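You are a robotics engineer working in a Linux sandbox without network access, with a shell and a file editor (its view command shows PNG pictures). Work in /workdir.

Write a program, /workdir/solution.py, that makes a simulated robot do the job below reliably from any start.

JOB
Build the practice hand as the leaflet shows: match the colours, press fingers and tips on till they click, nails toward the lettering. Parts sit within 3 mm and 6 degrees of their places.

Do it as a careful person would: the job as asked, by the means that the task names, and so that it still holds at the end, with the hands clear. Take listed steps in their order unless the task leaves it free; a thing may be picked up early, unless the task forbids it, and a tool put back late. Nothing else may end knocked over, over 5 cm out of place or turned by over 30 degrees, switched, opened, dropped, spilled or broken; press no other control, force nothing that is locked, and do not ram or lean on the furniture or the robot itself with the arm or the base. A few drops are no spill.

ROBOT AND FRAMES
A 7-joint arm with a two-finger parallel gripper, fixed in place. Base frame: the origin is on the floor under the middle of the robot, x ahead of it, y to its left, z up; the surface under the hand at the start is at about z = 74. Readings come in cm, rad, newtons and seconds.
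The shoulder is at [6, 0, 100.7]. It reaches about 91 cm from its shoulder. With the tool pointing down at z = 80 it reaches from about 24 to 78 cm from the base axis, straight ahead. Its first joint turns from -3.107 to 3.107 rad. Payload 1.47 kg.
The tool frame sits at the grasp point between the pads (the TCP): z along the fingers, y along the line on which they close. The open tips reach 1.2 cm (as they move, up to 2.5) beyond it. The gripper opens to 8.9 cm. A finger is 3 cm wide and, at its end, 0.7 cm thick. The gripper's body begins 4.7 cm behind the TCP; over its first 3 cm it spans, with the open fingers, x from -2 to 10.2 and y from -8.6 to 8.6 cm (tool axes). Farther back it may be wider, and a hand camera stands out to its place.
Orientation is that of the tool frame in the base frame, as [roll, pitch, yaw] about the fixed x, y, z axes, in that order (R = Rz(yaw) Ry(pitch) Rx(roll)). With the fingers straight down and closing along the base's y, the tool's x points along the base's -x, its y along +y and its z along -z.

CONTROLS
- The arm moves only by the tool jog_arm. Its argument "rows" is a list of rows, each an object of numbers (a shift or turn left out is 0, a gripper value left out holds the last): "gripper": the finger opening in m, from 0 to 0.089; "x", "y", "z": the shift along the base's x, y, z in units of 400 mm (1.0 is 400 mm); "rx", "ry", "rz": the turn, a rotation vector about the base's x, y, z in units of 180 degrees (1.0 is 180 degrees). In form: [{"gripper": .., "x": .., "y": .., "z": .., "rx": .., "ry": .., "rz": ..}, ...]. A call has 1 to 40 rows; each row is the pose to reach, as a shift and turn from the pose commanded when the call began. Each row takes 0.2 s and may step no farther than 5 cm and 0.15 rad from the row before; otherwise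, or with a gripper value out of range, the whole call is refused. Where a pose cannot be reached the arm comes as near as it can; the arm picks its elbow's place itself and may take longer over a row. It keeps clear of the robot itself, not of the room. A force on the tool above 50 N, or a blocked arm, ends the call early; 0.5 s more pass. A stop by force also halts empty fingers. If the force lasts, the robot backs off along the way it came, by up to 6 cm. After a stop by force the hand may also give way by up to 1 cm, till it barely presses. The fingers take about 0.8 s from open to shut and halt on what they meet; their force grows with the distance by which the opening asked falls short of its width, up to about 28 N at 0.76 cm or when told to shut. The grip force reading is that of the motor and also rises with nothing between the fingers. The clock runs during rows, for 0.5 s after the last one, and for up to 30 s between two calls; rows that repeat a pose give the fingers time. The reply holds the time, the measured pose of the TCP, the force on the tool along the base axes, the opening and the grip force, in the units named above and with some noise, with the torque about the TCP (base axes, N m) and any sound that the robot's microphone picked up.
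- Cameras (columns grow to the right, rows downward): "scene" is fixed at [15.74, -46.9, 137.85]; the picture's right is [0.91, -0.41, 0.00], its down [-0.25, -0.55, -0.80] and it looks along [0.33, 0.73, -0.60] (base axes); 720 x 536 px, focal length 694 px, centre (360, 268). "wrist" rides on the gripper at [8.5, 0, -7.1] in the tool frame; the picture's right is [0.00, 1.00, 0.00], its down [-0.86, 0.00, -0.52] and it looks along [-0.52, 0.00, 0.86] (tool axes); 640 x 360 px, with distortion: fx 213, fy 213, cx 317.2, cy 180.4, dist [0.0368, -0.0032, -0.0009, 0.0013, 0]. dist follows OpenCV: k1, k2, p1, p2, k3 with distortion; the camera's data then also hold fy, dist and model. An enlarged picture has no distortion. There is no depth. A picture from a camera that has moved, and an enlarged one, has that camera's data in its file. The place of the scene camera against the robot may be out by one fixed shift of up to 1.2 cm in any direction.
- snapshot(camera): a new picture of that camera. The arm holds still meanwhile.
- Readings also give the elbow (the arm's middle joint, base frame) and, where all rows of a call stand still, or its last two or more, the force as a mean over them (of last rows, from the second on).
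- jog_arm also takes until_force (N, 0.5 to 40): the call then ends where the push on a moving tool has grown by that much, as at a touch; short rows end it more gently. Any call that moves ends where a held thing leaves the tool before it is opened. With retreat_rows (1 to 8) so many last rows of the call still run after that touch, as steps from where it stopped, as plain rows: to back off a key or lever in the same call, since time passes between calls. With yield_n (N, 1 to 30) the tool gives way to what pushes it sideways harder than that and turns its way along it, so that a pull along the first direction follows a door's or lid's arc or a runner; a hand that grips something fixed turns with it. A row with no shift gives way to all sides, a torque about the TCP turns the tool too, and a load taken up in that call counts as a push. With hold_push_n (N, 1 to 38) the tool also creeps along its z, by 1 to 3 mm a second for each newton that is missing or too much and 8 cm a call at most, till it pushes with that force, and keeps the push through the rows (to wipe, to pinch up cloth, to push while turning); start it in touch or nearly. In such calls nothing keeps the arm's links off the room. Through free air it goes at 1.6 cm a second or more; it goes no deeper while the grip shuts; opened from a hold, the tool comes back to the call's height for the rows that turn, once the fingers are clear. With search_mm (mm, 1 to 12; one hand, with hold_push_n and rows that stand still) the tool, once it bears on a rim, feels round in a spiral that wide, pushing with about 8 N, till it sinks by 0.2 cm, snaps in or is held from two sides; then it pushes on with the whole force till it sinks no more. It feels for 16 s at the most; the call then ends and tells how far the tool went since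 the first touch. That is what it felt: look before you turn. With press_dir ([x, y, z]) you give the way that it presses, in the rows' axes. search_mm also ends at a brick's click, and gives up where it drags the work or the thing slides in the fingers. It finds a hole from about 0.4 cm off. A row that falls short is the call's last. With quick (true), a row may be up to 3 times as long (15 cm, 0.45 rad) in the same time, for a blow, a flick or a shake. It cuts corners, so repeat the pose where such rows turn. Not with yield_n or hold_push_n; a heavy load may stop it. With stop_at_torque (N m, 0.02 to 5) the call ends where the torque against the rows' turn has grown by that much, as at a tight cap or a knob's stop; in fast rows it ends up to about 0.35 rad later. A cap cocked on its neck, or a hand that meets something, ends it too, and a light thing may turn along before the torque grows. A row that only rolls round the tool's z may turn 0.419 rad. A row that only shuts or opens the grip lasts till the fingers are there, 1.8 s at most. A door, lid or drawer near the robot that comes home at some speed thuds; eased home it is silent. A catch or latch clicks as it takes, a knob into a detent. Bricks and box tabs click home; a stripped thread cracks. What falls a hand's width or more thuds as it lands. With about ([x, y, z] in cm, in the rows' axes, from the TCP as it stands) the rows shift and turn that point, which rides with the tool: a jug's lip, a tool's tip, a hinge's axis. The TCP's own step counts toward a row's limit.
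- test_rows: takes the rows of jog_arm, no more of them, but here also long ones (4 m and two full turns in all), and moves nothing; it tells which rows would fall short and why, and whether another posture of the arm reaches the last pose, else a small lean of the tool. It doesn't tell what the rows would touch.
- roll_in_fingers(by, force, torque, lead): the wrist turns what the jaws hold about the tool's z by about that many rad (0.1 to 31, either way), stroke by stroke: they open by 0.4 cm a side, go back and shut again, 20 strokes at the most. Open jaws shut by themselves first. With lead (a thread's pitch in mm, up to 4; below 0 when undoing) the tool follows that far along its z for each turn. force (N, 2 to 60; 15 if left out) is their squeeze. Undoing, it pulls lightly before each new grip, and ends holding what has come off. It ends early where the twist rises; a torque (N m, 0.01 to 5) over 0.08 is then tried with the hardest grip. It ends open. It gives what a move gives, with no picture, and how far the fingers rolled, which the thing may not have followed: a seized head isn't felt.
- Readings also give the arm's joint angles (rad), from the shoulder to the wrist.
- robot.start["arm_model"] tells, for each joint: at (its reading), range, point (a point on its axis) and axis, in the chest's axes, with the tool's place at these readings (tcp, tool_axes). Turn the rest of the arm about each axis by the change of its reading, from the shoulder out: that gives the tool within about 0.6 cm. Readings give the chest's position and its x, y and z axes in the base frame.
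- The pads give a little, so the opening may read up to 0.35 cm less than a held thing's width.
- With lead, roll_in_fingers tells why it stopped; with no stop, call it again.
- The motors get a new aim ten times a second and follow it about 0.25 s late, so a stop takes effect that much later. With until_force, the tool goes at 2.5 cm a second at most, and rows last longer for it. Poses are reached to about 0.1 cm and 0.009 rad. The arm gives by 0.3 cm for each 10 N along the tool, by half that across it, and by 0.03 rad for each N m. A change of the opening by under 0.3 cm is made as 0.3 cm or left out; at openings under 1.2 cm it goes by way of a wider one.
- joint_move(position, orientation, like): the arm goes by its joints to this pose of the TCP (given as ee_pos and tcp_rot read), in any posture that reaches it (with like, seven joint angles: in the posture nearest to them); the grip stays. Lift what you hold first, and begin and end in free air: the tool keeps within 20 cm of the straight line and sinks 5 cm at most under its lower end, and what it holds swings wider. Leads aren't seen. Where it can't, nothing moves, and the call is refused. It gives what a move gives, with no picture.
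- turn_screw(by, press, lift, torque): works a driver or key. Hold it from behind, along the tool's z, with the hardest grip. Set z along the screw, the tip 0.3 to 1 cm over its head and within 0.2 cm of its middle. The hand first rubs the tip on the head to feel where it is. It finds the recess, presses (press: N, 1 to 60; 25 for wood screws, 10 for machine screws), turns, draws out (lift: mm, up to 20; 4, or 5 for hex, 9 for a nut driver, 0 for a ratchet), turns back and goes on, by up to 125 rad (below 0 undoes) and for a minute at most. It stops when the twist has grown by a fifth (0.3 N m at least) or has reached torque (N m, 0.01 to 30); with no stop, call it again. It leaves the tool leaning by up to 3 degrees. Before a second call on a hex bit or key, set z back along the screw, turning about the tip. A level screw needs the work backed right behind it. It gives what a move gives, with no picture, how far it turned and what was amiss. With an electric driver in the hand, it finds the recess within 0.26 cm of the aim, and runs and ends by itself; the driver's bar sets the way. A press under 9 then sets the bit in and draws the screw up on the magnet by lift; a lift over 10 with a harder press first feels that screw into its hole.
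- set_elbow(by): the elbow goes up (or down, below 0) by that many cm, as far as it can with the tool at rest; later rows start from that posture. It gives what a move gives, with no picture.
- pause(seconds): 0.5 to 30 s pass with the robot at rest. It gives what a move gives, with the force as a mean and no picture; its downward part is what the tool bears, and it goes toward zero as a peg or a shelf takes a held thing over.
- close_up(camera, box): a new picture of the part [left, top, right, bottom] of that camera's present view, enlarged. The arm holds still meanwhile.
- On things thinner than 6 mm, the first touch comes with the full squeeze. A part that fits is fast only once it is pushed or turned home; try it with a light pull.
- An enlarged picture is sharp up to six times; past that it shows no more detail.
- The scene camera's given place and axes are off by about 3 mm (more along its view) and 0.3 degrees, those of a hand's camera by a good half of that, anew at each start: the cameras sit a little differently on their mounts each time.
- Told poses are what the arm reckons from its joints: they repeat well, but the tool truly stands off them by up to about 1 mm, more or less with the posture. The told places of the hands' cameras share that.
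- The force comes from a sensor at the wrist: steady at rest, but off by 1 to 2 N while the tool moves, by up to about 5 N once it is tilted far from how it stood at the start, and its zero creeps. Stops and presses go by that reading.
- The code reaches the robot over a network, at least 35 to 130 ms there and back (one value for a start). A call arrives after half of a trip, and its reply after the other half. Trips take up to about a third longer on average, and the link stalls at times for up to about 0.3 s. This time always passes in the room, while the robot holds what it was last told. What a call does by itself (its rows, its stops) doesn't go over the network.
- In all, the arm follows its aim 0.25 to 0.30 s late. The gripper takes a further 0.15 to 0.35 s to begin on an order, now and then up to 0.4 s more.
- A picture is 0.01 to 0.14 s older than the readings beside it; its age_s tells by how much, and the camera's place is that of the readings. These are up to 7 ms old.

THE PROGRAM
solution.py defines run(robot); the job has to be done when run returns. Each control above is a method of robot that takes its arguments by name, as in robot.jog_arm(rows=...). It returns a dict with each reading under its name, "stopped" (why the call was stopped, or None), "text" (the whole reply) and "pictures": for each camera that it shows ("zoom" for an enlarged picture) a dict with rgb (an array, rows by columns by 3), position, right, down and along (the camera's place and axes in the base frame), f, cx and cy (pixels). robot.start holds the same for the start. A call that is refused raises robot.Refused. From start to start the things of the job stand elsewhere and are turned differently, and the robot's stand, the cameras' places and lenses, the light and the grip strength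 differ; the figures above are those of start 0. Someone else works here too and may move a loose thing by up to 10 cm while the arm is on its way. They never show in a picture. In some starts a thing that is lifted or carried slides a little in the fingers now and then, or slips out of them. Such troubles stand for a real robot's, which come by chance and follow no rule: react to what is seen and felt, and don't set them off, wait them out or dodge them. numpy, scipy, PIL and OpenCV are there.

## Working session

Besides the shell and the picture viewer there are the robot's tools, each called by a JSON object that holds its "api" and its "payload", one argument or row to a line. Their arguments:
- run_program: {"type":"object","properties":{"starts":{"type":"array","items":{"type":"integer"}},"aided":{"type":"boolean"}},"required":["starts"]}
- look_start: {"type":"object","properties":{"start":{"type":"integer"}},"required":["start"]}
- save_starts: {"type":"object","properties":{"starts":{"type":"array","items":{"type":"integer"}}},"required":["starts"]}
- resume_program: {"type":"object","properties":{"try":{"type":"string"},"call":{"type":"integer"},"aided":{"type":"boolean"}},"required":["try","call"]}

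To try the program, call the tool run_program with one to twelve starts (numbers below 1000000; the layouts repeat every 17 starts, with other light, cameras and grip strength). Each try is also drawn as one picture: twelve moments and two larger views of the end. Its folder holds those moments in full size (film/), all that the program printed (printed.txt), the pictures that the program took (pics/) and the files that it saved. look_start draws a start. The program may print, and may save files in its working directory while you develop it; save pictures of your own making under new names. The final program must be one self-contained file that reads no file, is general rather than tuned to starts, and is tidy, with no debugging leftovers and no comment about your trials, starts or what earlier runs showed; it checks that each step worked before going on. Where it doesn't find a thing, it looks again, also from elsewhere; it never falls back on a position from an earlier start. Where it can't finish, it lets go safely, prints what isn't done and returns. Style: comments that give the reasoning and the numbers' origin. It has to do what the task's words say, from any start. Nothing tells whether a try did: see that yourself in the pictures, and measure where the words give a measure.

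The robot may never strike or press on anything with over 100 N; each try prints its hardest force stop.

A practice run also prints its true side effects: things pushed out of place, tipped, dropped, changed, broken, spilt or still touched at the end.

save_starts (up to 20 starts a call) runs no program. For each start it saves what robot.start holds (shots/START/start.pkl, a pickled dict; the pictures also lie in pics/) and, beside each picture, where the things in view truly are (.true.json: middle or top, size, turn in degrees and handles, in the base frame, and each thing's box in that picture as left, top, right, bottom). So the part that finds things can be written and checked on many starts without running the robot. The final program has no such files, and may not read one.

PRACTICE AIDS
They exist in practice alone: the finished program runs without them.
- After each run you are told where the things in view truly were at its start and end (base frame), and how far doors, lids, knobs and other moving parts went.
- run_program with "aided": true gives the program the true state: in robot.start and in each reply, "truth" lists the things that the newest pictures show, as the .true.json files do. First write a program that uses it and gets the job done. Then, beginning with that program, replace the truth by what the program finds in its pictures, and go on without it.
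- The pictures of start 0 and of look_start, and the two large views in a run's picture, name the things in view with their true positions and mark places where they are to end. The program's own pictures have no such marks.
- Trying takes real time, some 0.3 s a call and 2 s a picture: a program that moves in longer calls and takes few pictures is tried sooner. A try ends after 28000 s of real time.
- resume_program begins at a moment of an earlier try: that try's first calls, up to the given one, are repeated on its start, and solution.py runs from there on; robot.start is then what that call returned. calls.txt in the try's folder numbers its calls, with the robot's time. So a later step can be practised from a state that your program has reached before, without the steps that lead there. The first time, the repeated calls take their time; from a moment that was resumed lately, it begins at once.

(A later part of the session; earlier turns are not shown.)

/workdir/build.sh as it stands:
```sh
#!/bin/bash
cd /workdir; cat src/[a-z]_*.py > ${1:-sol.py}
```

```bash
cd /workdir && sed -n 1,128p src/h_plan.py
```

```text
# ---------------------------------------------------------------- planning

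# use: "fit" goes on to the seat; "stand" sets a lying part upright; "shift" moves it as it is.
# held: the part's pose in the tool frame; sag: how much lower than that it may be hanging.
Grasp = namedtuple("Grasp", "merit use tool held width opening joints sag", defaults=(None, None, 0.0))


def pinches(pose, line, across, leans, depths, bite=0.26):
    """Ways to pinch a part along a line in it (two ends), the jaws closing along across:
    (tool, lean, length of the line between the pads).  The pads' lower corner goes so deep
    under the line's middle; the hand leans to either side, its camera up or down.  The line
    counts where the tips reach past it by bite: the rubber ends 1.1 mm short of them, and
    another 1.5 mm are for errors."""
    line = carry(pose, np.linspace(*line, 21))
    length = np.linalg.norm(line[-1] - line[0])
    up = pose[:3, 2] if abs(pose[2, 2]) > 0.7 else np.cross(pose[:3, 2], across)
    up = unit(up) * np.sign(up[2])
    grip = frame(np.column_stack([np.cross(across, up), across, up]), line[10])
    places = np.arange(-length / 2 - 0.5, length / 2 + 2.6, 0.25)
    for side, lean, x, depth in itertools.product((0, 180), leans, places, depths):
        tips = grip @ turn(Z, side) @ shift(x, 0, -depth) @ turn(Y, lean) @ shift(-1.58, 0, 0) @ DOWN
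        local = carry(inverse(tips), line)
        covered = length * np.mean((np.abs(local[:, 0]) < 1.3) & (local[:, 2] < -bite))
        if covered > 0.4:
            for camera in (0, 180):
                yield tips @ turn(Z, camera), lean, covered


def drop(held, opening):
    """How far a part falls from a hand that stands it up and goes down till it touches."""
    return max(0.0, -hand_at(inverse(held), opening)[:, 2].min())


def grasps(part, pose, aside=0.0):
    """All ways to take a part at a pose, whatever is around it, the best first.
    aside: how far along the part's x the pads are to lie when it is fitted."""
    found, lies = [], abs(pose[2, 2]) < 0.7

    def add(merit, use, tips, width, pose=pose):
        tool = tips @ shift(0, 0, -jaw_tip(width))
        found.append(Grasp(merit, use, tool, inverse(tool) @ pose, width))

    if part.digit:
        if part.kind == "finger":
            width, top = sum(FINGER_RADII[part.colour]) + 0.06, FINGER_LENGTH[part.colour] - 0.1
        else:       # a tip narrows from 1.7 cm up; its nail stands out to one side
            width, top = 2 * TIP_RADIUS[part.colour] + NAIL_RISE, 1.7
        if lies:
            line, across = (0.1 * Z, top * Z), unit(np.cross(Z, pose[:3, 2]))
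            for tips, lean, covered in pinches(pose, line, across, (0, 12, 25, 30, 36, 45), (0.9, 0.75, 0.6)):
                add(min(covered, 1.5) - 0.02 * lean - 4, "shift", tips, width)
                falls = drop(found[-1].held, width) if angle(tips[:3, 2], -pose[:3, 2]) < 71 else np.inf
                # A tip that falls by 7 mm has three times the energy that it needs to topple.
                if falls < 0.9:
                    add(min(covered, 1.1) - 1.4 * falls ** 2, "stand", tips, width)
            # Beside a pin or a board's edge the jaws get down no farther than to its axis.  The
            # rubber still holds a round part 20 degrees above its widest, enough to move it.
            for depth in np.arange(0.45, -0.2, -0.1):
                for tips, lean, covered in pinches(pose, line, across, (0, 10), (depth,), -0.18):
                    add(min(covered, 1.5) - 0.02 * lean + 3 * depth - 6, "shift", tips, width)
            # Alongside something taller it is taken by its ends: by the nail, if that is in the way.
            level = frame(np.column_stack([across, pose[:3, 2], np.cross(across, pose[:3, 2])]), pose[:3, 3])
            for tips, lean, covered in pinches(level, (-0.3 * X, 0.3 * X), pose[:3, 2],
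                                               (0, 15, 30, 45), (0.6, 0.8)):
                x, y, z = carry(inverse(tips) @ pose, part.solid.points).T
                ends = y[(np.abs(x) < 1.6) & (z < 0)]
                add(covered - 0.02 * lean - 0.3 * abs(x.mean()) - 5.5 - (part.kind == "tip"), "shift",
                    tips @ shift(0, (ends.min() + ends.max()) / 2, 0), np.ptp(ends))
            return sorted(found, key=lambda g: -g.merit)
        # In the hand the jaws must close from front to back, or the neighbours are in the way.
        # A lean lengthens the arm's reach by 4 mm a degree, and gets the body off a tall neighbour.
        low = max(0.3, top - 3.4)
        middle = -NAIL_RISE / 2 * (part.kind == "tip")
        for yaw in range(0, 360, 15):
            turned = pose @ turn(Z, yaw)
            if part.kind == "finger" or yaw == 0:
                for camera, lean in itertools.product((0, 180), (0, 8, -8, 16, -16, 28, -28)):
                    tips = turned @ tool_pose((aside, middle, low + 0.02 * abs(lean)), camera, lean)
                    add(-0.1 * abs(lean), "fit", tips, width, turned)
            for lean in (0, 25, 45):
                add(-3 - 0.02 * lean, "shift", turned @ tool_pose((0, 0, low + 0.03 * lean), 0, -lean), width)
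    elif part.kind == "ring":
        for yaw in range(0, 180, 15):
            across = (pose @ turn(Z, yaw))[:3, 0]
            width = np.ptp(part.solid.points @ turn(Z, yaw)[:3, 0])
            # Across a diagonal the ring may turn in the jaws, and in a deep grip their tips would
            # meet the base: such grips only move it.
            for merit, use, depths in ((0, "fit", (0.5,)), (-3 - (yaw % 90 > 0), "shift", (0.55, 0.7))):
                for tips, lean, covered in pinches(pose, (0.35 * Z, 1.1 * Z), across,
                                                   (0, 15, 30, 40, 50, 58), depths):
                    off = abs(carry(inverse(tips), carry(pose, 0.7 * Z))[0])
                    if off < 1.0 and (use == "shift" or yaw % 90 == 0):
                        add(merit + covered - 0.02 * lean - 0.3 * off + 0.14 * (5.8 - width),
                            use, tips, width)
    else:
        pegs, pegs_width = (9.1 * Z, 9.9 * Z), 2 * (PALM_PEGS["purple"][0] + PEG_RADIUS)
        if lies:
            # It is stood up by its pegs, the outer ones if there is room.  The pads go down 2.7 mm
            # from its top: as it is lifted it swings down till that bears on them.
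            up = pose[:3, 1] * np.sign(pose[2, 1])
            axes = np.column_stack([pose[:3, 2], np.cross(up, pose[:3, 2]), up])
            for first, last, depth, camera, lean in itertools.product(
                    ("orange", "green"), ("purple", "blue"), (1.0, 0.8, 0.6), (0, 180), (0, 8, -8)):
                left, right = PALM_PEGS[first][0], PALM_PEGS[last][0]
                edge = frame(axes, carry(pose, [(left + right) / 2, 0, 9.27 + 0.015 * abs(lean)]))
                tips = edge @ turn(Y, lean) @ shift(1.58, 0, -depth) @ DOWN
                add(0.5 * (right - left) + 3 * depth - 6.3 - 0.06 * abs(lean) - (camera == 0), "stand",
                    tips @ turn(Z, camera), right - left + 2 * PEG_RADIUS)
        else:
            for yaw, lean in itertools.product((0, 180), (0, 10, 20, 30, 40, -10, -20, -30, -40)):
                tips = pose @ tool_pose((0, 0, 7.0), yaw, lean) @ shift(0, 0, 2.0)
                add(-0.03 * abs(lean), "fit", tips, 3.2)
                add(-0.03 * abs(lean) - 3, "shift", tips, 3.2)
            for tips, lean, covered in pinches(pose, pegs, pose[:3, 0], (0, 15, 25, 35, 45), (0.35, 0.5)):
                add(covered - 0.02 * lean - 4.5, "shift", tips, pegs_width)
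    return sorted(found, key=lambda g: -g.merit)


class Planner:
    """Finds postures, paths, grasps and free places."""

    def __init__(self, arm, world):
        self.arm, self.chain, self.world = arm, arm.chain, world

    def bearing(self, point):
        return heading(point - self.chain.shoulder)
```

```bash
cd /workdir && grep -n "    def grasp" -A52 src/h_plan.py; grep -n "    def reach" -A22 src/h_plan.py
```

```text
314:    def grasp(self, part, pose=None, uses=("fit", "stand", "shift"), like=None, within=180, clutter=None):
315-        """The best grasp that has room, is in reach and leads on; or None.  Of good ones it takes
316-        one that is turned little from the pose like, and by within degrees at most."""
317-        misses, pose = (part.misses, part.pose) if pose is None else ([], pose)
318-        clutter = clutter or self.world.clutter(part)
319-        own = Clutter([(part.solid, pose)], [], 0)
320-        fair, postures, onward = [], {}, {}
321-        for grasp in grasps(part, pose, self.aside(part)):
322-            if fair and grasp.merit < max(g.merit for g in fair):
323-                break
324-            turned = 0 if like is None else twist(like, grasp.tool)
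325-            shut = hand_at(grasp.tool, grasp.width)
326-            if grasp.use not in uses or turned > within or clutter.gap(shut) < 0.06:
327-                continue
328-            room, opening = 0, None
329-            for gap in (0.6, 0.4, 0.28):
330-                wide = min(grasp.width + 2 * gap + 0.4 * (part.kind == "palm"), 8.8)
331-                points = hand_at(grasp.tool, wide)
332-                free = min(clutter.room(points), clutter.room(shut), own.room(points), gap - 0.1)
333-                if free > room and clutter.gap(points) > 0.06:
334-                    room, opening = free, wide
335-            if not room:
336-                continue
337-            # Grasps that differ only by a shift share their postures.
338-            here, there = (tuple(np.round(pose[:3, :2], 2).ravel()) for pose in (grasp.tool, grasp.held))
339-            if grasp.use == "fit" and there not in onward:
340-                onward[there] = [joints for _, joints in self.seats(part, grasp, clutter)][:1]
341-            if grasp.use == "fit" and not onward[there]:
342-                continue
343-            if here not in postures:
344-                postures[here] = self.reach(grasp.tool, opening, None, clutter)
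345-            joints = postures[here]
346-            if joints is not None:
347-                missed = sum(twist(miss, grasp.tool) < 4 and apart(miss, grasp.tool) < 0.45
348-                             for miss in misses)
349-                cost = (1.5 * (0.5 - room) + 1.5 * missed + 0.003 * turned + self.chain.strain(joints)
350-                        + self.chain.strain(onward[there][0] if grasp.use == "fit" else joints))
351-                fair.append(grasp._replace(merit=grasp.merit - cost, opening=opening, joints=joints))
352-        return max(fair, key=lambda g: g.merit, default=None)
353-
354-    def blocker(self, part, *waiting):
355-        """A loose part that can be taken and has to go before another can; or None."""
356-        around = self.world.loose(part.centre(), 14, part, *waiting)
357-        for count, other in enumerate(around, 1):
358-            if self.grasp(part, clutter=self.world.clutter(part, *around[:count])):
359-                free = self.grasp(other, uses=("stand", "shift"))
360-                return other if free else self.blocker(other, part, *waiting)
361-
362-    def escapes(self, part, clutter):
363-        """Level ways on which a loose part can slide to where there is more room, the best first."""
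364-        world = self.world
365-        things, body = world.things(part), carry(part.pose, surface(part.solid.corners, 0.5))
366-        around = np.vstack([carry(pose, surface(solid.corners, 1.0)) for solid, pose in things])
168:    def reach(self, tool, opening, cargo, clutter, slack=0.0):
169-        """The posture for a pose that the arm can also come down to; or None."""
170-        joints = self.posture(tool, clutter, slack=slack)
171-        if joints is not None and self.posture(self.above(tool, opening, cargo, clutter, 5),
172-                                               clutter, joints, slack) is not None:
173-            return joints
174-
175-    def leg(self, start, end, clutter, cargo, opening):
176-        """The tool's poses, a row apart, while the joints turn evenly from one (pose, joint
177-        angles) to another; or None if that way is not clear."""
178-        change = end[1] - start[1]
179-        shares = np.linspace(0, 1, 4 + int(np.abs(change[:6]).max() / 0.04 + abs(change[6]) / 0.2))
180-        errors = [pose[:3, 3] - self.chain.forward(joints)[0][:3, 3] for pose, joints in (start, end)]
181-
182-        def at(share):
183-            error = (1 - share) * errors[0] + share * errors[1]
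184-            return shift(error) @ self.chain.forward(start[1] + share * change)[0]
185-
186-        tools = [at(share) for share in shares]
187-        for share, tool in zip(shares[1:-1], tools[1:-1]):
188-            # The margin grows with the distance from the ends.
189-            spare = min(2.0, 0.4 * apart(tool, start[0]), 0.4 * apart(tool, end[0]))
190-            points = self.load(shift(-spare * Z) @ tool, opening, cargo)
```

```bash
cd /workdir && ls && wc -l src/*.py && cat mk.sh final.sh
```

```text
ba.py
bench_a.py
bench_b.py
bench_c.py
bench_d.py
bench_h.py
bench_m.py
bench_p.py
bench_r.py
build.sh
dev.py
dots.py
ed.py
exp
final.sh
lg.sh
meas.py
mk.sh
mont.py
off.py
pics
pr.sh
runs
shots
sm.sh
sol.py
solution.py
src
src_bak1
src_bak2
src_bak3
src_bak4
src_bak5
src_bak6
src_bak7
src_bak8
src_bak9
start0
t.py
t1.py
t10.py
t11.py
t2.py
t3.py
t4.py
t5.py
t6.py
t7.py
t8.py
t9.py
view
x
    83 src/a_head.py
   211 src/b_shapes.py
   244 src/c_vision.py
   300 src/d_find.py
    64 src/e_arm.py
   137 src/f_robot.py
   226 src/g_room.py
   502 src/h_plan.py
   306 src/i_scout.py
   447 src/j_build.py
  2520 total
#!/bin/bash
# mk.sh [STOP part name] [resume run] [call]: dev build with tracing into solution.py
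cd /workdir; ./build.sh; 
( cat sol.py exp/trace.py; echo "STOP='$1'"; echo "FAULT=${FAULT:-None}"; if [ -n "$2" ]; then echo "RESUME=('$2',$3)"; else echo "RESUME=None"; fi ) > solution.py; python3 -c "import ast;ast.parse(open('solution.py').read())"
#!/bin/bash
# final.sh: the program without tracing -> solution.py
cd /workdir; ./build.sh; grep -v 'TRACE(' sol.py > solution.py
python3 -c "import ast;ast.parse(open('solution.py').read())" && wc -l solution.py
python3 -m pyflakes solution.py 2>/dev/null
awk 'length>110{print FILENAME": "FNR": "length}' solution.py
```

```bash
cd /workdir && cat src/h_plan.py
```

```text
# ---------------------------------------------------------------- planning

# use: "fit" goes on to the seat; "stand" sets a lying part upright; "shift" moves it as it is.
# held: the part's pose in the tool frame; sag: how much lower than that it may be hanging.
Grasp = namedtuple("Grasp", "merit use tool held width opening joints sag", defaults=(None, None, 0.0))


def pinches(pose, line, across, leans, depths, bite=0.26):
    """Ways to pinch a part along a line in it (two ends), the jaws closing along across:
    (tool, lean, length of the line between the pads).  The pads' lower corner goes so deep
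    under the line's middle; the hand leans to either side, its camera up or down.  The line
    counts where the tips reach past it by bite: the rubber ends 1.1 mm short of them, and
    another 1.5 mm are for errors."""
    line = carry(pose, np.linspace(*line, 21))
    length = np.linalg.norm(line[-1] - line[0])
    up = pose[:3, 2] if abs(pose[2, 2]) > 0.7 else np.cross(pose[:3, 2], across)
    up = unit(up) * np.sign(up[2])
    grip = frame(np.column_stack([np.cross(across, up), across, up]), line[10])
    places = np.arange(-length / 2 - 0.5, length / 2 + 2.6, 0.25)
    for side, lean, x, depth in itertools.product((0, 180), leans, places, depths):
        tips = grip @ turn(Z, side) @ shift(x, 0, -depth) @ turn(Y, lean) @ shift(-1.58, 0, 0) @ DOWN
        local = carry(inverse(tips), line)
        covered = length * np.mean((np.abs(local[:, 0]) < 1.3) & (local[:, 2] < -bite))
        if covered > 0.4:
            for camera in (0, 180):
                yield tips @ turn(Z, camera), lean, covered


def drop(held, opening):
    """How far a part falls from a hand that stands it up and goes down till it touches."""
    return max(0.0, -hand_at(inverse(held), opening)[:, 2].min())


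def grasps(part, pose, aside=0.0):
    """All ways to take a part at a pose, whatever is around it, the best first.
    aside: how far along the part's x the pads are to lie when it is fitted."""
    found, lies = [], abs(pose[2, 2]) < 0.7

    def add(merit, use, tips, width, pose=pose):
        tool = tips @ shift(0, 0, -jaw_tip(width))
        found.append(Grasp(merit, use, tool, inverse(tool) @ pose, width))

    if part.digit:
        if part.kind == "finger":
            width, top = sum(FINGER_RADII[part.colour]) + 0.06, FINGER_LENGTH[part.colour] - 0.1
        else:       # a tip narrows from 1.7 cm up; its nail stands out to one side
            width, top = 2 * TIP_RADIUS[part.colour] + NAIL_RISE, 1.7
        if lies:
            line, across = (0.1 * Z, top * Z), unit(np.cross(Z, pose[:3, 2]))
            for tips, lean, covered in pinches(pose, line, across, (0, 12, 25, 30, 36, 45), (0.9, 0.75, 0.6)):
                add(min(covered, 1.5) - 0.02 * lean - 4, "shift", tips, width)
                falls = drop(found[-1].held, width) if angle(tips[:3, 2], -pose[:3, 2]) < 71 else np.inf
                # A tip that falls by 7 mm has three times the energy that it needs to topple.
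                if falls < 0.9:
                    add(min(covered, 1.1) - 1.4 * falls ** 2, "stand", tips, width)
            # Beside a pin or a board's edge the jaws get down no farther than to its axis.  The
            # rubber still holds a round part 20 degrees above its widest, enough to move it.
            for depth in np.arange(0.45, -0.2, -0.1):
                for tips, lean, covered in pinches(pose, line, across, (0, 10), (depth,), -0.18):
                    add(min(covered, 1.5) - 0.02 * lean + 3 * depth - 6, "shift", tips, width)
            # Alongside something taller it is taken by its ends: by the nail, if that is in the way.
            level = frame(np.column_stack([across, pose[:3, 2], np.cross(across, pose[:3, 2])]), pose[:3, 3])
            for tips, lean, covered in pinches(level, (-0.3 * X, 0.3 * X), pose[:3, 2],
                                               (0, 15, 30, 45), (0.6, 0.8)):
                x, y, z = carry(inverse(tips) @ pose, part.solid.points).T
                ends = y[(np.abs(x) < 1.6) & (z < 0)]
                add(covered - 0.02 * lean - 0.3 * abs(x.mean()) - 5.5 - (part.kind == "tip"), "shift",
                    tips @ shift(0, (ends.min() + ends.max()) / 2, 0), np.ptp(ends))
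            return sorted(found, key=lambda g: -g.merit)
        # In the hand the jaws must close from front to back, or the neighbours are in the way.
        # A lean lengthens the arm's reach by 4 mm a degree, and gets the body off a tall neighbour.
        low = max(0.3, top - 3.4)
        middle = -NAIL_RISE / 2 * (part.kind == "tip")
        for yaw in range(0, 360, 15):
            turned = pose @ turn(Z, yaw)
            if part.kind == "finger" or yaw == 0:
                for camera, lean in itertools.product((0, 180), (0, 8, -8, 16, -16, 28, -28)):
                    tips = turned @ tool_pose((aside, middle, low + 0.02 * abs(lean)), camera, lean)
                    add(-0.1 * abs(lean), "fit", tips, width, turned)
            for lean in (0, 25, 45):
                add(-3 - 0.02 * lean, "shift", turned @ tool_pose((0, 0, low + 0.03 * lean), 0, -lean), width)
    elif part.kind == "ring":
        for yaw in range(0, 180, 15):
            across = (pose @ turn(Z, yaw))[:3, 0]
            width = np.ptp(part.solid.points @ turn(Z, yaw)[:3, 0])
            # Across a diagonal the ring may turn in the jaws, and in a deep grip their tips would
            # meet the base: such grips only move it.
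            for merit, use, depths in ((0, "fit", (0.5,)), (-3 - (yaw % 90 > 0), "shift", (0.55, 0.7))):
                for tips, lean, covered in pinches(pose, (0.35 * Z, 1.1 * Z), across,
                                                   (0, 15, 30, 40, 50, 58), depths):
                    off = abs(carry(inverse(tips), carry(pose, 0.7 * Z))[0])
                    if off < 1.0 and (use == "shift" or yaw % 90 == 0):
                        add(merit + covered - 0.02 * lean - 0.3 * off + 0.14 * (5.8 - width),
                            use, tips, width)
    else:
        pegs, pegs_width = (9.1 * Z, 9.9 * Z), 2 * (PALM_PEGS["purple"][0] + PEG_RADIUS)
        if lies:
            # It is stood up by its pegs, the outer ones if there is room.  The pads go down 2.7 mm
            # from its top: as it is lifted it swings down till that bears on them.
            up = pose[:3, 1] * np.sign(pose[2, 1])
            axes = np.column_stack([pose[:3, 2], np.cross(up, pose[:3, 2]), up])
            for first, last, depth, camera, lean in itertools.product(
                    ("orange", "green"), ("purple", "blue"), (1.0, 0.8, 0.6), (0, 180), (0, 8, -8)):
                left, right = PALM_PEGS[first][0], PALM_PEGS[last][0]
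                edge = frame(axes, carry(pose, [(left + right) / 2, 0, 9.27 + 0.015 * abs(lean)]))
                tips = edge @ turn(Y, lean) @ shift(1.58, 0, -depth) @ DOWN
                add(0.5 * (right - left) + 3 * depth - 6.3 - 0.06 * abs(lean) - (camera == 0), "stand",
                    tips @ turn(Z, camera), right - left + 2 * PEG_RADIUS)
        else:
            for yaw, lean in itertools.product((0, 180), (0, 10, 20, 30, 40, -10, -20, -30, -40)):
                tips = pose @ tool_pose((0, 0, 7.0), yaw, lean) @ shift(0, 0, 2.0)
                add(-0.03 * abs(lean), "fit", tips, 3.2)
                add(-0.03 * abs(lean) - 3, "shift", tips, 3.2)
            for tips, lean, covered in pinches(pose, pegs, pose[:3, 0], (0, 15, 25, 35, 45), (0.35, 0.5)):
                add(covered - 0.02 * lean - 4.5, "shift", tips, pegs_width)
    return sorted(found, key=lambda g: -g.merit)


class Planner:
    """Finds postures, paths, grasps and free places."""

    def __init__(self, arm, world):
        self.arm, self.chain, self.world = arm, arm.chain, world

    def bearing(self, point):
        return heading(point - self.chain.shoulder)

    def distance(self, point):
        return np.linalg.norm((point - self.chain.shoulder)[:2])

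    def awkward(self, point):
        """A cost for a place that is near the robot, far from it or toward the mast."""
        away = self.distance(point)
        return 0.1 * max(0, away - 54) + 0.3 * max(0, 34 - away) + 0.05 * max(0, self.bearing(point) - 65)

    def posture(self, tool, clutter, guess=None, slack=0.0):
        """Easy joint angles for a pose, with the arm clear of the table and of its own stand;
        or None."""
        ahead = np.radians(self.bearing(tool[:3, 3]))
        if np.linalg.norm(carry(tool, -24.7 * Z) - self.chain.shoulder) > 73:      # the links' length
            return None
        guesses = [[ahead, 0.5, 0, 1.5, roll, 1.1, 0] for roll in (0, 1.5, -1.5)]
        for start in guesses if guess is None else [guess]:
            joints = self.chain.solve(tool, start)
            if (joints is not None and self.chain.easy(joints, slack) and clutter.spares(self.chain, joints)
                    and self.distance(self.chain.forward(joints)[1][4]) > 18):
                return joints

    def present(self):
        """The arm's posture as it would be with the elbow up."""
        joints = self.chain.solve(self.arm.aim, self.arm.joints)
        return self.arm.joints if joints is None else joints

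    def load(self, tool, opening, cargo):
        """The points of the hand and of what it holds, given as (part, grasp)."""
        if not cargo:
            return hand_at(tool, opening)
        part, grasp = cargo
        return np.vstack([hand_at(tool, opening), carry(tool @ grasp.held, part.solid.points) - grasp.sag * Z])

    def above(self, tool, opening, cargo, clutter, least):
        """The lowest pose over one, by least or more, from which the hand is free to travel."""
        lack = clutter.lack(self.load(tool, opening, cargo), 1.0)
        return shift((least + max(0, np.ceil(lack - least))) * Z) @ tool

    def reach(self, tool, opening, cargo, clutter, slack=0.0):
        """The posture for a pose that the arm can also come down to; or None."""
        joints = self.posture(tool, clutter, slack=slack)
        if joints is not None and self.posture(self.above(tool, opening, cargo, clutter, 5),
                                               clutter, joints, slack) is not None:
            return joints

    def leg(self, start, end, clutter, cargo, opening):
        """The tool's poses, a row apart, while the joints turn evenly from one (pose, joint
        angles) to another; or None if that way is not clear."""
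        change = end[1] - start[1]
        shares = np.linspace(0, 1, 4 + int(np.abs(change[:6]).max() / 0.04 + abs(change[6]) / 0.2))
        errors = [pose[:3, 3] - self.chain.forward(joints)[0][:3, 3] for pose, joints in (start, end)]

        def at(share):
            error = (1 - share) * errors[0] + share * errors[1]
            return shift(error) @ self.chain.forward(start[1] + share * change)[0]

        tools = [at(share) for share in shares]
        for share, tool in zip(shares[1:-1], tools[1:-1]):
            # The margin grows with the distance from the ends.
            spare = min(2.0, 0.4 * apart(tool, start[0]), 0.4 * apart(tool, end[0]))
            points = self.load(shift(-spare * Z) @ tool, opening, cargo)
            if (clutter.room(points) < 0.5 or clutter.gap(points) < 0.8
                    or not clutter.spares(self.chain, start[1] + share * change)):
                return None
        # On the way down the tool goes at half speed: there the table would back a knock.
        rows = np.cumsum([0] + [max(apart(a, b) / 4.0, twist(a, b) / 7, (a[2, 3] - b[2, 3]) / 2.0)
                                for a, b in zip(tools, tools[1:])])
        marks = np.linspace(0, rows[-1], int(rows[-1]) + 2)[1:-1]
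        # The arm lags and would cut the corner at the end: it gets a row to catch up.
        return [at(share) for share in np.interp(marks, rows, shares)] + [end[0]] * 2

    def route(self, goal, joints, clutter, cargo, opening):
        """The poses of a clear way to a goal, as low as it may be: up, across and down."""
        ends = ((self.arm.aim, self.present()), (goal, joints))
        for height in min(self.arm.tool[2, 3], goal[2, 3]) + np.array([0, 4, 8, 12, 17, 23, 30, 38]):
            stops = [ends[0]]
            for tool, angles in ends:
                rise = height - tool[2, 3]
                inward = unit((self.chain.shoulder - tool[:3, 3]) * [1, 1, 0])
                for back in (0, 0.3 * rise, 0.7 * rise) * bool(rise > 1):
                    raised = shift(rise * Z + back * inward) @ tool
                    there = self.chain.solve(raised, angles)
                    if there is not None and abs(there[6] - angles[6]) < 1 and self.chain.easy(there, 0.2):
                        stops.append((raised, there))
                        break
            stops.append(ends[1])
            poses = []
            for start, end in zip(stops, stops[1:]):
                leg = self.leg(start, end, clutter, cargo, opening)
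                if leg is None:
                    break
                poses += leg
            else:
                return poses[:-1]

    def skim(self, goal, joints, clutter, cargo, opening):
        """The poses of a way for a held part, or None.  It goes straight and follows the height
        of what is under it: a round part that falls far may roll off the table."""
        start, first = self.arm.aim, self.present()
        change = joints - first
        shares = np.linspace(0, 1, 4 + int(2 * apart(start, goal) + np.abs(change).max() / 0.06))

        def poses(shares, places):
            return [frame(self.chain.forward(first + share * change)[0][:3, :3], place)
                    for share, place in zip(shares, places)]

        def rows(tools):        # at 15 cm a second; downward at 10
            return np.cumsum([0] + [max(apart(a, b) / 3, twist(a, b) / 7, (a[2, 3] - b[2, 3]) / 2)
                                    for a, b in zip(tools, tools[1:])])

        ways = []
        for along in (shares, 3 * shares - 2, 3 * shares):      # it turns on the way, first or last
            places = start[:3, 3] + np.outer(np.clip(along, 0, 1), (goal - start)[:3, 3])
            needs = [tool[2, 3] + clutter.lack(self.load(tool, opening, cargo), 2.0)
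                     for tool in poses(shares, places)]
            needs = np.array([max(needs[0], start[2, 3]), *needs[1:-1], max(needs[-1], goal[2, 3])])
            marks = rows(poses(shares, places * [1, 1, 0]))
            places[:, 2] = np.max(needs - 3.5 * np.abs(marks[:, None] - marks), axis=1)
            track = np.column_stack([[0, *shares, 1], [start[:3, 3], *places, goal[:3, 3]]])
            marks = rows(poses(track[:, 0], track[:, 1:]))
            even = np.linspace(0, marks[-1], int(marks[-1]) + 2)[1:-1]
            track = np.column_stack([np.interp(even, marks, column) for column in track.T])
            ways.append(poses(track[:, 0], track[:, 1:]) + [goal])
        for way in sorted(ways, key=lambda way: sum(tool[2, 3] - self.world.level for tool in way)):
< truncated lines 254-264 >
...t (toward the camera's side).  That line runs
        at least off degrees from the fingers' direction, and past the screens."""
        wishes = itertools.product(range(-180, 180, 15), (0, 12, 24, 36, 48, -12, -24, -36, -48), (0, 5, 11))
        best = (np.inf, None)
        for cost, turned, slanted, more in sorted(
                (abs(turned) / 40 + abs(slanted - slant) / 25 + more / 6, turned, slanted, more)
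                for turned, slanted, more in wishes):
            if cost >= best[0] - 0.2:
                break
            # The picture begins at -9 degrees; beyond 24 a held thing may be in the way.
            tool = tool_pose((0, 0, 0), yaw + turned, np.clip(0, off - slanted, 24 - slanted))
            sight = (turn(Z, yaw + turned) @ turn(Y, -slanted))[:3, 2]
            eye = target + (distance + more) * sight
            tool = shift(eye - self.arm.camera(tool)[:3, 3]) @ tool
            points = self.load(tool, self.arm.opening, cargo)
            if (clutter.room(points) >= 2 and clutter.gap(points) > 2
                    and first_met(screens, eye, -sight[None])[0][0] > distance + more - 1.2):
                joints = self.posture(tool, clutter)
                if joints is not None and cost + 2 * self.chain.strain(joints) < best[0]:
                    best = cost + 2 * self.chain.strain(joints), (tool, joints)
        return best[1]

    def at_seat(self, tool, opening, cargo, clutter, slack=0.0):
        """The posture for a pose at a seat; or None.  There the jaws graze the neighbours, so
        only the hand behind them has to have room."""
        behind = hand_at(np.eye(4), opening)[:, 2] < -2
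        if clutter.room(hand_at(tool, opening)[behind]) >= 0.25:
            return self.reach(tool, opening, cargo, clutter, slack)

    def seatings(self, part, grasp):
        """The tool poses that put a held part in its seat; the ring goes on either way round."""
        return [self.world.seat(part) @ turn(Z, yaw) @ inverse(grasp.held)
                for yaw in ((0, 180) if part.kind == "ring" else (0,))]

    def seats(self, part, grasp, clutter, slack=0.0):
        """Those seatings that are in reach, each with its posture, the handiest first."""
        found = [(tool, self.at_seat(tool, grasp.width + 1, (part, grasp), clutter, slack))
                 for tool in self.seatings(part, grasp)]
        return sorted((seat for seat in found if seat[1] is not None), key=lambda t: self.chain.strain(t[1]))

    def aside(self, part):
        """The pads are nearly as wide as the gap between two neighbours: keep off a tall one."""
        if not part.digit:
            return 0.0
        seat = self.world.seat(part)
        tall = [carry(inverse(seat), p.pose[:3, 3])[0] for p in self.world.parts[3:] if p.built
                and p.colour != part.colour and carry(p.pose, p.solid.points)[:, 2].max() > seat[2, 3] + 0.3]
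        tall += [2.0] * (part.colour == "red")          # the palm stands beside the thumb
        return -0.25 * sum({np.sign(x) for x in tall if abs(x) < 2.6})

    def grasp(self, part, pose=None, uses=("fit", "stand", "shift"), like=None, within=180, clutter=None):
        """The best grasp that has room, is in reach and leads on; or None.  Of good ones it takes
        one that is turned little from the pose like, and by within degrees at most."""
        misses, pose = (part.misses, part.pose) if pose is None else ([], pose)
        clutter = clutter or self.world.clutter(part)
        own = Clutter([(part.solid, pose)], [], 0)
        fair, postures, onward = [], {}, {}
        for grasp in grasps(part, pose, self.aside(part)):
            if fair and grasp.merit < max(g.merit for g in fair):
                break
            turned = 0 if like is None else twist(like, grasp.tool)
            shut = hand_at(grasp.tool, grasp.width)
            if grasp.use not in uses or turned > within or clutter.gap(shut) < 0.06:
                continue
            room, opening = 0, None
            for gap in (0.6, 0.4, 0.28):
                wide = min(grasp.width + 2 * gap + 0.4 * (part.kind == "palm"), 8.8)
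                points = hand_at(grasp.tool, wide)
                free = min(clutter.room(points), clutter.room(shut), own.room(points), gap - 0.1)
                if free > room and clutter.gap(points) > 0.06:
                    room, opening = free, wide
            if not room:
                continue
            # Grasps that differ only by a shift share their postures.
            here, there = (tuple(np.round(pose[:3, :2], 2).ravel()) for pose in (grasp.tool, grasp.held))
            if grasp.use == "fit" and there not in onward:
                onward[there] = [joints for _, joints in self.seats(part, grasp, clutter)][:1]
            if grasp.use == "fit" and not onward[there]:
                continue
            if here not in postures:
                postures[here] = self.reach(grasp.tool, opening, None, clutter)
            joints = postures[here]
            if joints is not None:
                missed = sum(twist(miss, grasp.tool) < 4 and apart(miss, grasp.tool) < 0.45
                             for miss in misses)
                cost = (1.5 * (0.5 - room) + 1.5 * missed + 0.003 * turned + self.chain.strain(joints)
                        + self.chain.strain(onward[there][0] if grasp.use == "fit" else joints))
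                fair.append(grasp._replace(merit=grasp.merit - cost, opening=opening, joints=joints))
        return max(fair, key=lambda g: g.merit, default=None)

    def blocker(self, part, *waiting):
        """A loose part that can be taken and has to go before another can; or None."""
        around = self.world.loose(part.centre(), 14, part, *waiting)
        for count, other in enumerate(around, 1):
            if self.grasp(part, clutter=self.world.clutter(part, *around[:count])):
                free = self.grasp(other, uses=("stand", "shift"))
                return other if free else self.blocker(other, part, *waiting)

    def escapes(self, part, clutter):
        """Level ways on which a loose part can slide to where there is more room, the best first."""
        world = self.world
        things, body = world.things(part), carry(part.pose, surface(part.solid.corners, 0.5))
        around = np.vstack([carry(pose, surface(solid.corners, 1.0)) for solid, pose in things])
        around = around[np.linalg.norm((around - part.centre())[:, :2], axis=1) < 25]

        def caught(way):        # it climbs a step of 3 mm
            return sum(solid.contains(pose, body + way + 0.3 * Z).sum()
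                       for solid, pose in things + world.boards)

        def merit(way):         # the hand needs 1 cm beside a thing for each 3 cm of that one's height
            points = body[::len(body) // 30 + 1] + way
            room = (np.linalg.norm(points[:, None, :2] - around[:, :2], axis=2)
                    - (around[:, 2] - world.level) / 3)
            centre = part.centre() + way
            rolls = np.linalg.norm(np.cross(unit(way), part.pose[:3, 2])) * part.digit
            return (np.mean(room.min(1, initial=3)) + min(world.inside(centre), 3) - 3 * self.awkward(centre)
                    - 0.05 * np.linalg.norm(way) - rolls)

        def frees(way):
            pose = shift(way) @ part.pose
            return self.grasp(part, shift(-world.gap(part, pose) * Z) @ pose, clutter=clutter)

        ways, most = [], caught(np.zeros(3))
        for towards in range(0, 360, 15):
            line = np.outer(np.arange(1, 11), turn(Z, towards)[:3, 0])
            ways += list(itertools.takewhile(lambda way: caught(way) <= most, line))[1::2]
        ways.sort(key=merit, reverse=True)
        return sorted(ways[:40], key=lambda way: not frees(way)) + ways[40:]

    def pushers(self, part, way):
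        """Yields poses of the shut jaws, low down, as they meet a part that is to slide by way.  Their
        flat backs push best, and face the way at yaws of 90 degrees.  A part that lies along the
        rim of the base can only be met off its middle."""
        centre = part.centre()
        low = np.append(centre[:2], carry(part.pose, part.solid.points)[:, 2].min() + 0.3)
        for aside, lean, yaw in itertools.product((0, 0.8, -0.8), (0, 20, -20, 40, -40, 55),
                                                  (90, 270, 0, 180, 45, 135, 225, 315)):
            tool = tool_pose(aside * np.cross(Z, unit(way)), heading(way) + yaw, lean)
            points = hand_at(tool, 0) - tool[:3, 3]
            tool = shift(low - points[points[:, 2] < points[:, 2].min() + 0.05].mean(0)) @ tool
            points = hand_at(tool, 0)
            tips = points[points[:, 2] < centre[2] + 1]
            for at in np.arange(-part.solid.radius - 6, 0, 0.5)[:, None] * unit(way):
                if part.solid.contains(part.pose, tips + at).any():
                    yield shift(at) @ tool
                    break

    def shove(self, part):
        """How the shut jaws can push a part to more room: the tool's first and last pose and the
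        posture; or None.  They come down where that is free, and may pass under an overhang."""
        world, middle = self.world, part.centre()[2]
        clutter, everything = world.clutter(part), world.clutter()
        for way, tool in ((way, tool) for way in self.escapes(part, clutter)
                          for tool in self.pushers(part, way)):
            points = hand_at(tool, 0)
            tips = points[points[:, 2] < middle + 1]
            for back in (1, 2, 3, 5):
                track = np.linspace(-back * unit(way), way, 20)[:, None]
                rise = max(0, 0.3 + np.max(world.floor(tips + track) - tips[:, 2]))
                track += rise * Z
                if tips[:, 2].min() + rise < middle + 0.1 and everything.room(points + track[0]) >= 0.25:
                    break
            else:
                continue
            first, last = (shift(at[0]) @ tool for at in track[[0, -1]])
            swept = np.vstack(points[points[:, 2] < world.level + 27] + track)
            if any(apart(miss, first) < 1.5 for miss in part.misses) or clutter.gap(swept) < 0.2:
                continue
            swept = swept[swept[:, 2] < clutter.tops[1][clutter.cells(swept)] + 0.25]
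            if not any(solid.contains(pose, swept, 0.2).any() for solid, pose in world.things(part)):
                joints = self.reach(first, 0, None, everything)
                if joints is not None and self.posture(last, clutter, joints) is not None:
                    return first, last, joints

    def regrip(self, part, pose):
        """A grasp of a part at a pose on its seat, like the one that put it there; or None."""
        clutter, found = self.world.clutter(part), []
        for grasp in grasps(part, pose, self.aside(part)):
            if grasp.use == "fit" and twist(grasp.tool @ grasp.held, pose) < 1:
                joints = self.at_seat(grasp.tool, grasp.width + 1, None, clutter)
                if joints is not None:
                    found.append(grasp._replace(merit=grasp.merit - twist(grasp.tool, self.arm.tool) / 200,
                                                opening=grasp.width + 1, joints=joints))
        return max(found, key=lambda grasp: grasp.merit, default=None)

    def spots(self, part, clutter, radius, near):
        """Flat, free places on the table, the most suitable first."""
        places = block(*[np.arange(-78, 78, 1.5)] * 2, (0,)) + self.chain.shoulder
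        found = []
        for place, inside in zip(places, self.world.inside(places)):
            if inside > radius and 34 < self.distance(place) < 78:
                place[2] = self.world.floor(place)
                foot, wide = (place + oval(0, r, count=12) for r in (radius, radius + 1.0))
                level = np.all(self.world.floor(wide) == place[2])
                room = min(clutter.room(place + oval(2.1, r, count=16)) for r in (0, radius, radius + 1))
                if level and room >= 1 and clutter.room(np.vstack([place, foot, wide]) + 0.3 * Z) >= 0.25:
                    # A part within 10 cm of another may be in the way when that one is taken.
                    crowd = sum(10 - np.linalg.norm((other.centre() - place)[:2])
                                for other in self.world.loose(place, 10, part))
                    found.append((0.05 * np.linalg.norm(place - near) + self.awkward(place) + 0.2 * crowd
                                  - 0.5 * room - 0.2 * min(inside, 8), place))
        return [place for _, place in sorted(found, key=lambda t: t[0])]

    def landing(self, part, grasp):
        """Where to set a held part down: the tool's pose and posture there, or None."""
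        clutter = self.world.clutter(part)
        if grasp.use == "stand" or abs((grasp.tool @ grasp.held)[2, 2]) > 0.7:
            attitude = np.eye(4)
        else:       # it stays lying, but level
            was = grasp.tool @ grasp.held
            attitude = turn(unit(np.cross(was[:3, 2], Z)), angle(was[:3, 2], Z) - 90) @ frame(was[:3, :3])
        shape = carry(attitude, part.solid.points)
        lowest = shape[shape[:, 2] < shape[:, 2].min() + 0.5]
        middle = np.append((lowest.min(0) + lowest.max(0))[:2] / 2, shape[:, 2].min())
        radius = np.linalg.norm((lowest - middle)[:, :2], axis=1).max() + 0.7
        attitude = shift(-middle) @ attitude
        falls = drop(grasp.held, grasp.width) if grasp.use == "stand" else 0.0
        tried, possible = [(miss @ grasp.held)[:3, 3] for miss in part.misses], []
        for place in self.spots(part, clutter, radius, self.arm.tool[:3, 3]):
            if any(np.linalg.norm(place - other) < 2.5 for other in tried) or len(possible) > 60:
                continue
            tried.append(place)
            ways = []
            for yaw in range(0, 360, 15):
                pose = upright(place, yaw) @ attitude
                tool = shift(falls * Z) @ pose @ inverse(grasp.held)
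                points = self.load(tool, min(grasp.width + 1.2, 8.8), (part, grasp._replace(sag=0)))
                if clutter.room(points) >= 1 and clutter.gap(points) > -0.3:
                    joints = self.reach(tool, grasp.width, (part, grasp), clutter)
                    if joints is not None:
                        way = np.abs(joints - self.present()) @ [2, 2, 1, 2, 1, 1, 0.5]
                        ways.append((way + 5 * self.chain.strain(joints), pose, tool, joints))
            for _, pose, tool, joints in sorted(ways, key=lambda t: t[0])[:5]:
                # The part may turn a little as it is let go, and must still be good to take.
                if all(self.grasp(part, upright(place, more) @ shift(-place) @ pose, ("fit", "stand"),
                                  clutter=clutter) for more in (-10, 10)):
                    return tool, joints
                possible.append((tool, joints))
        return possible[0] if possible else None
```

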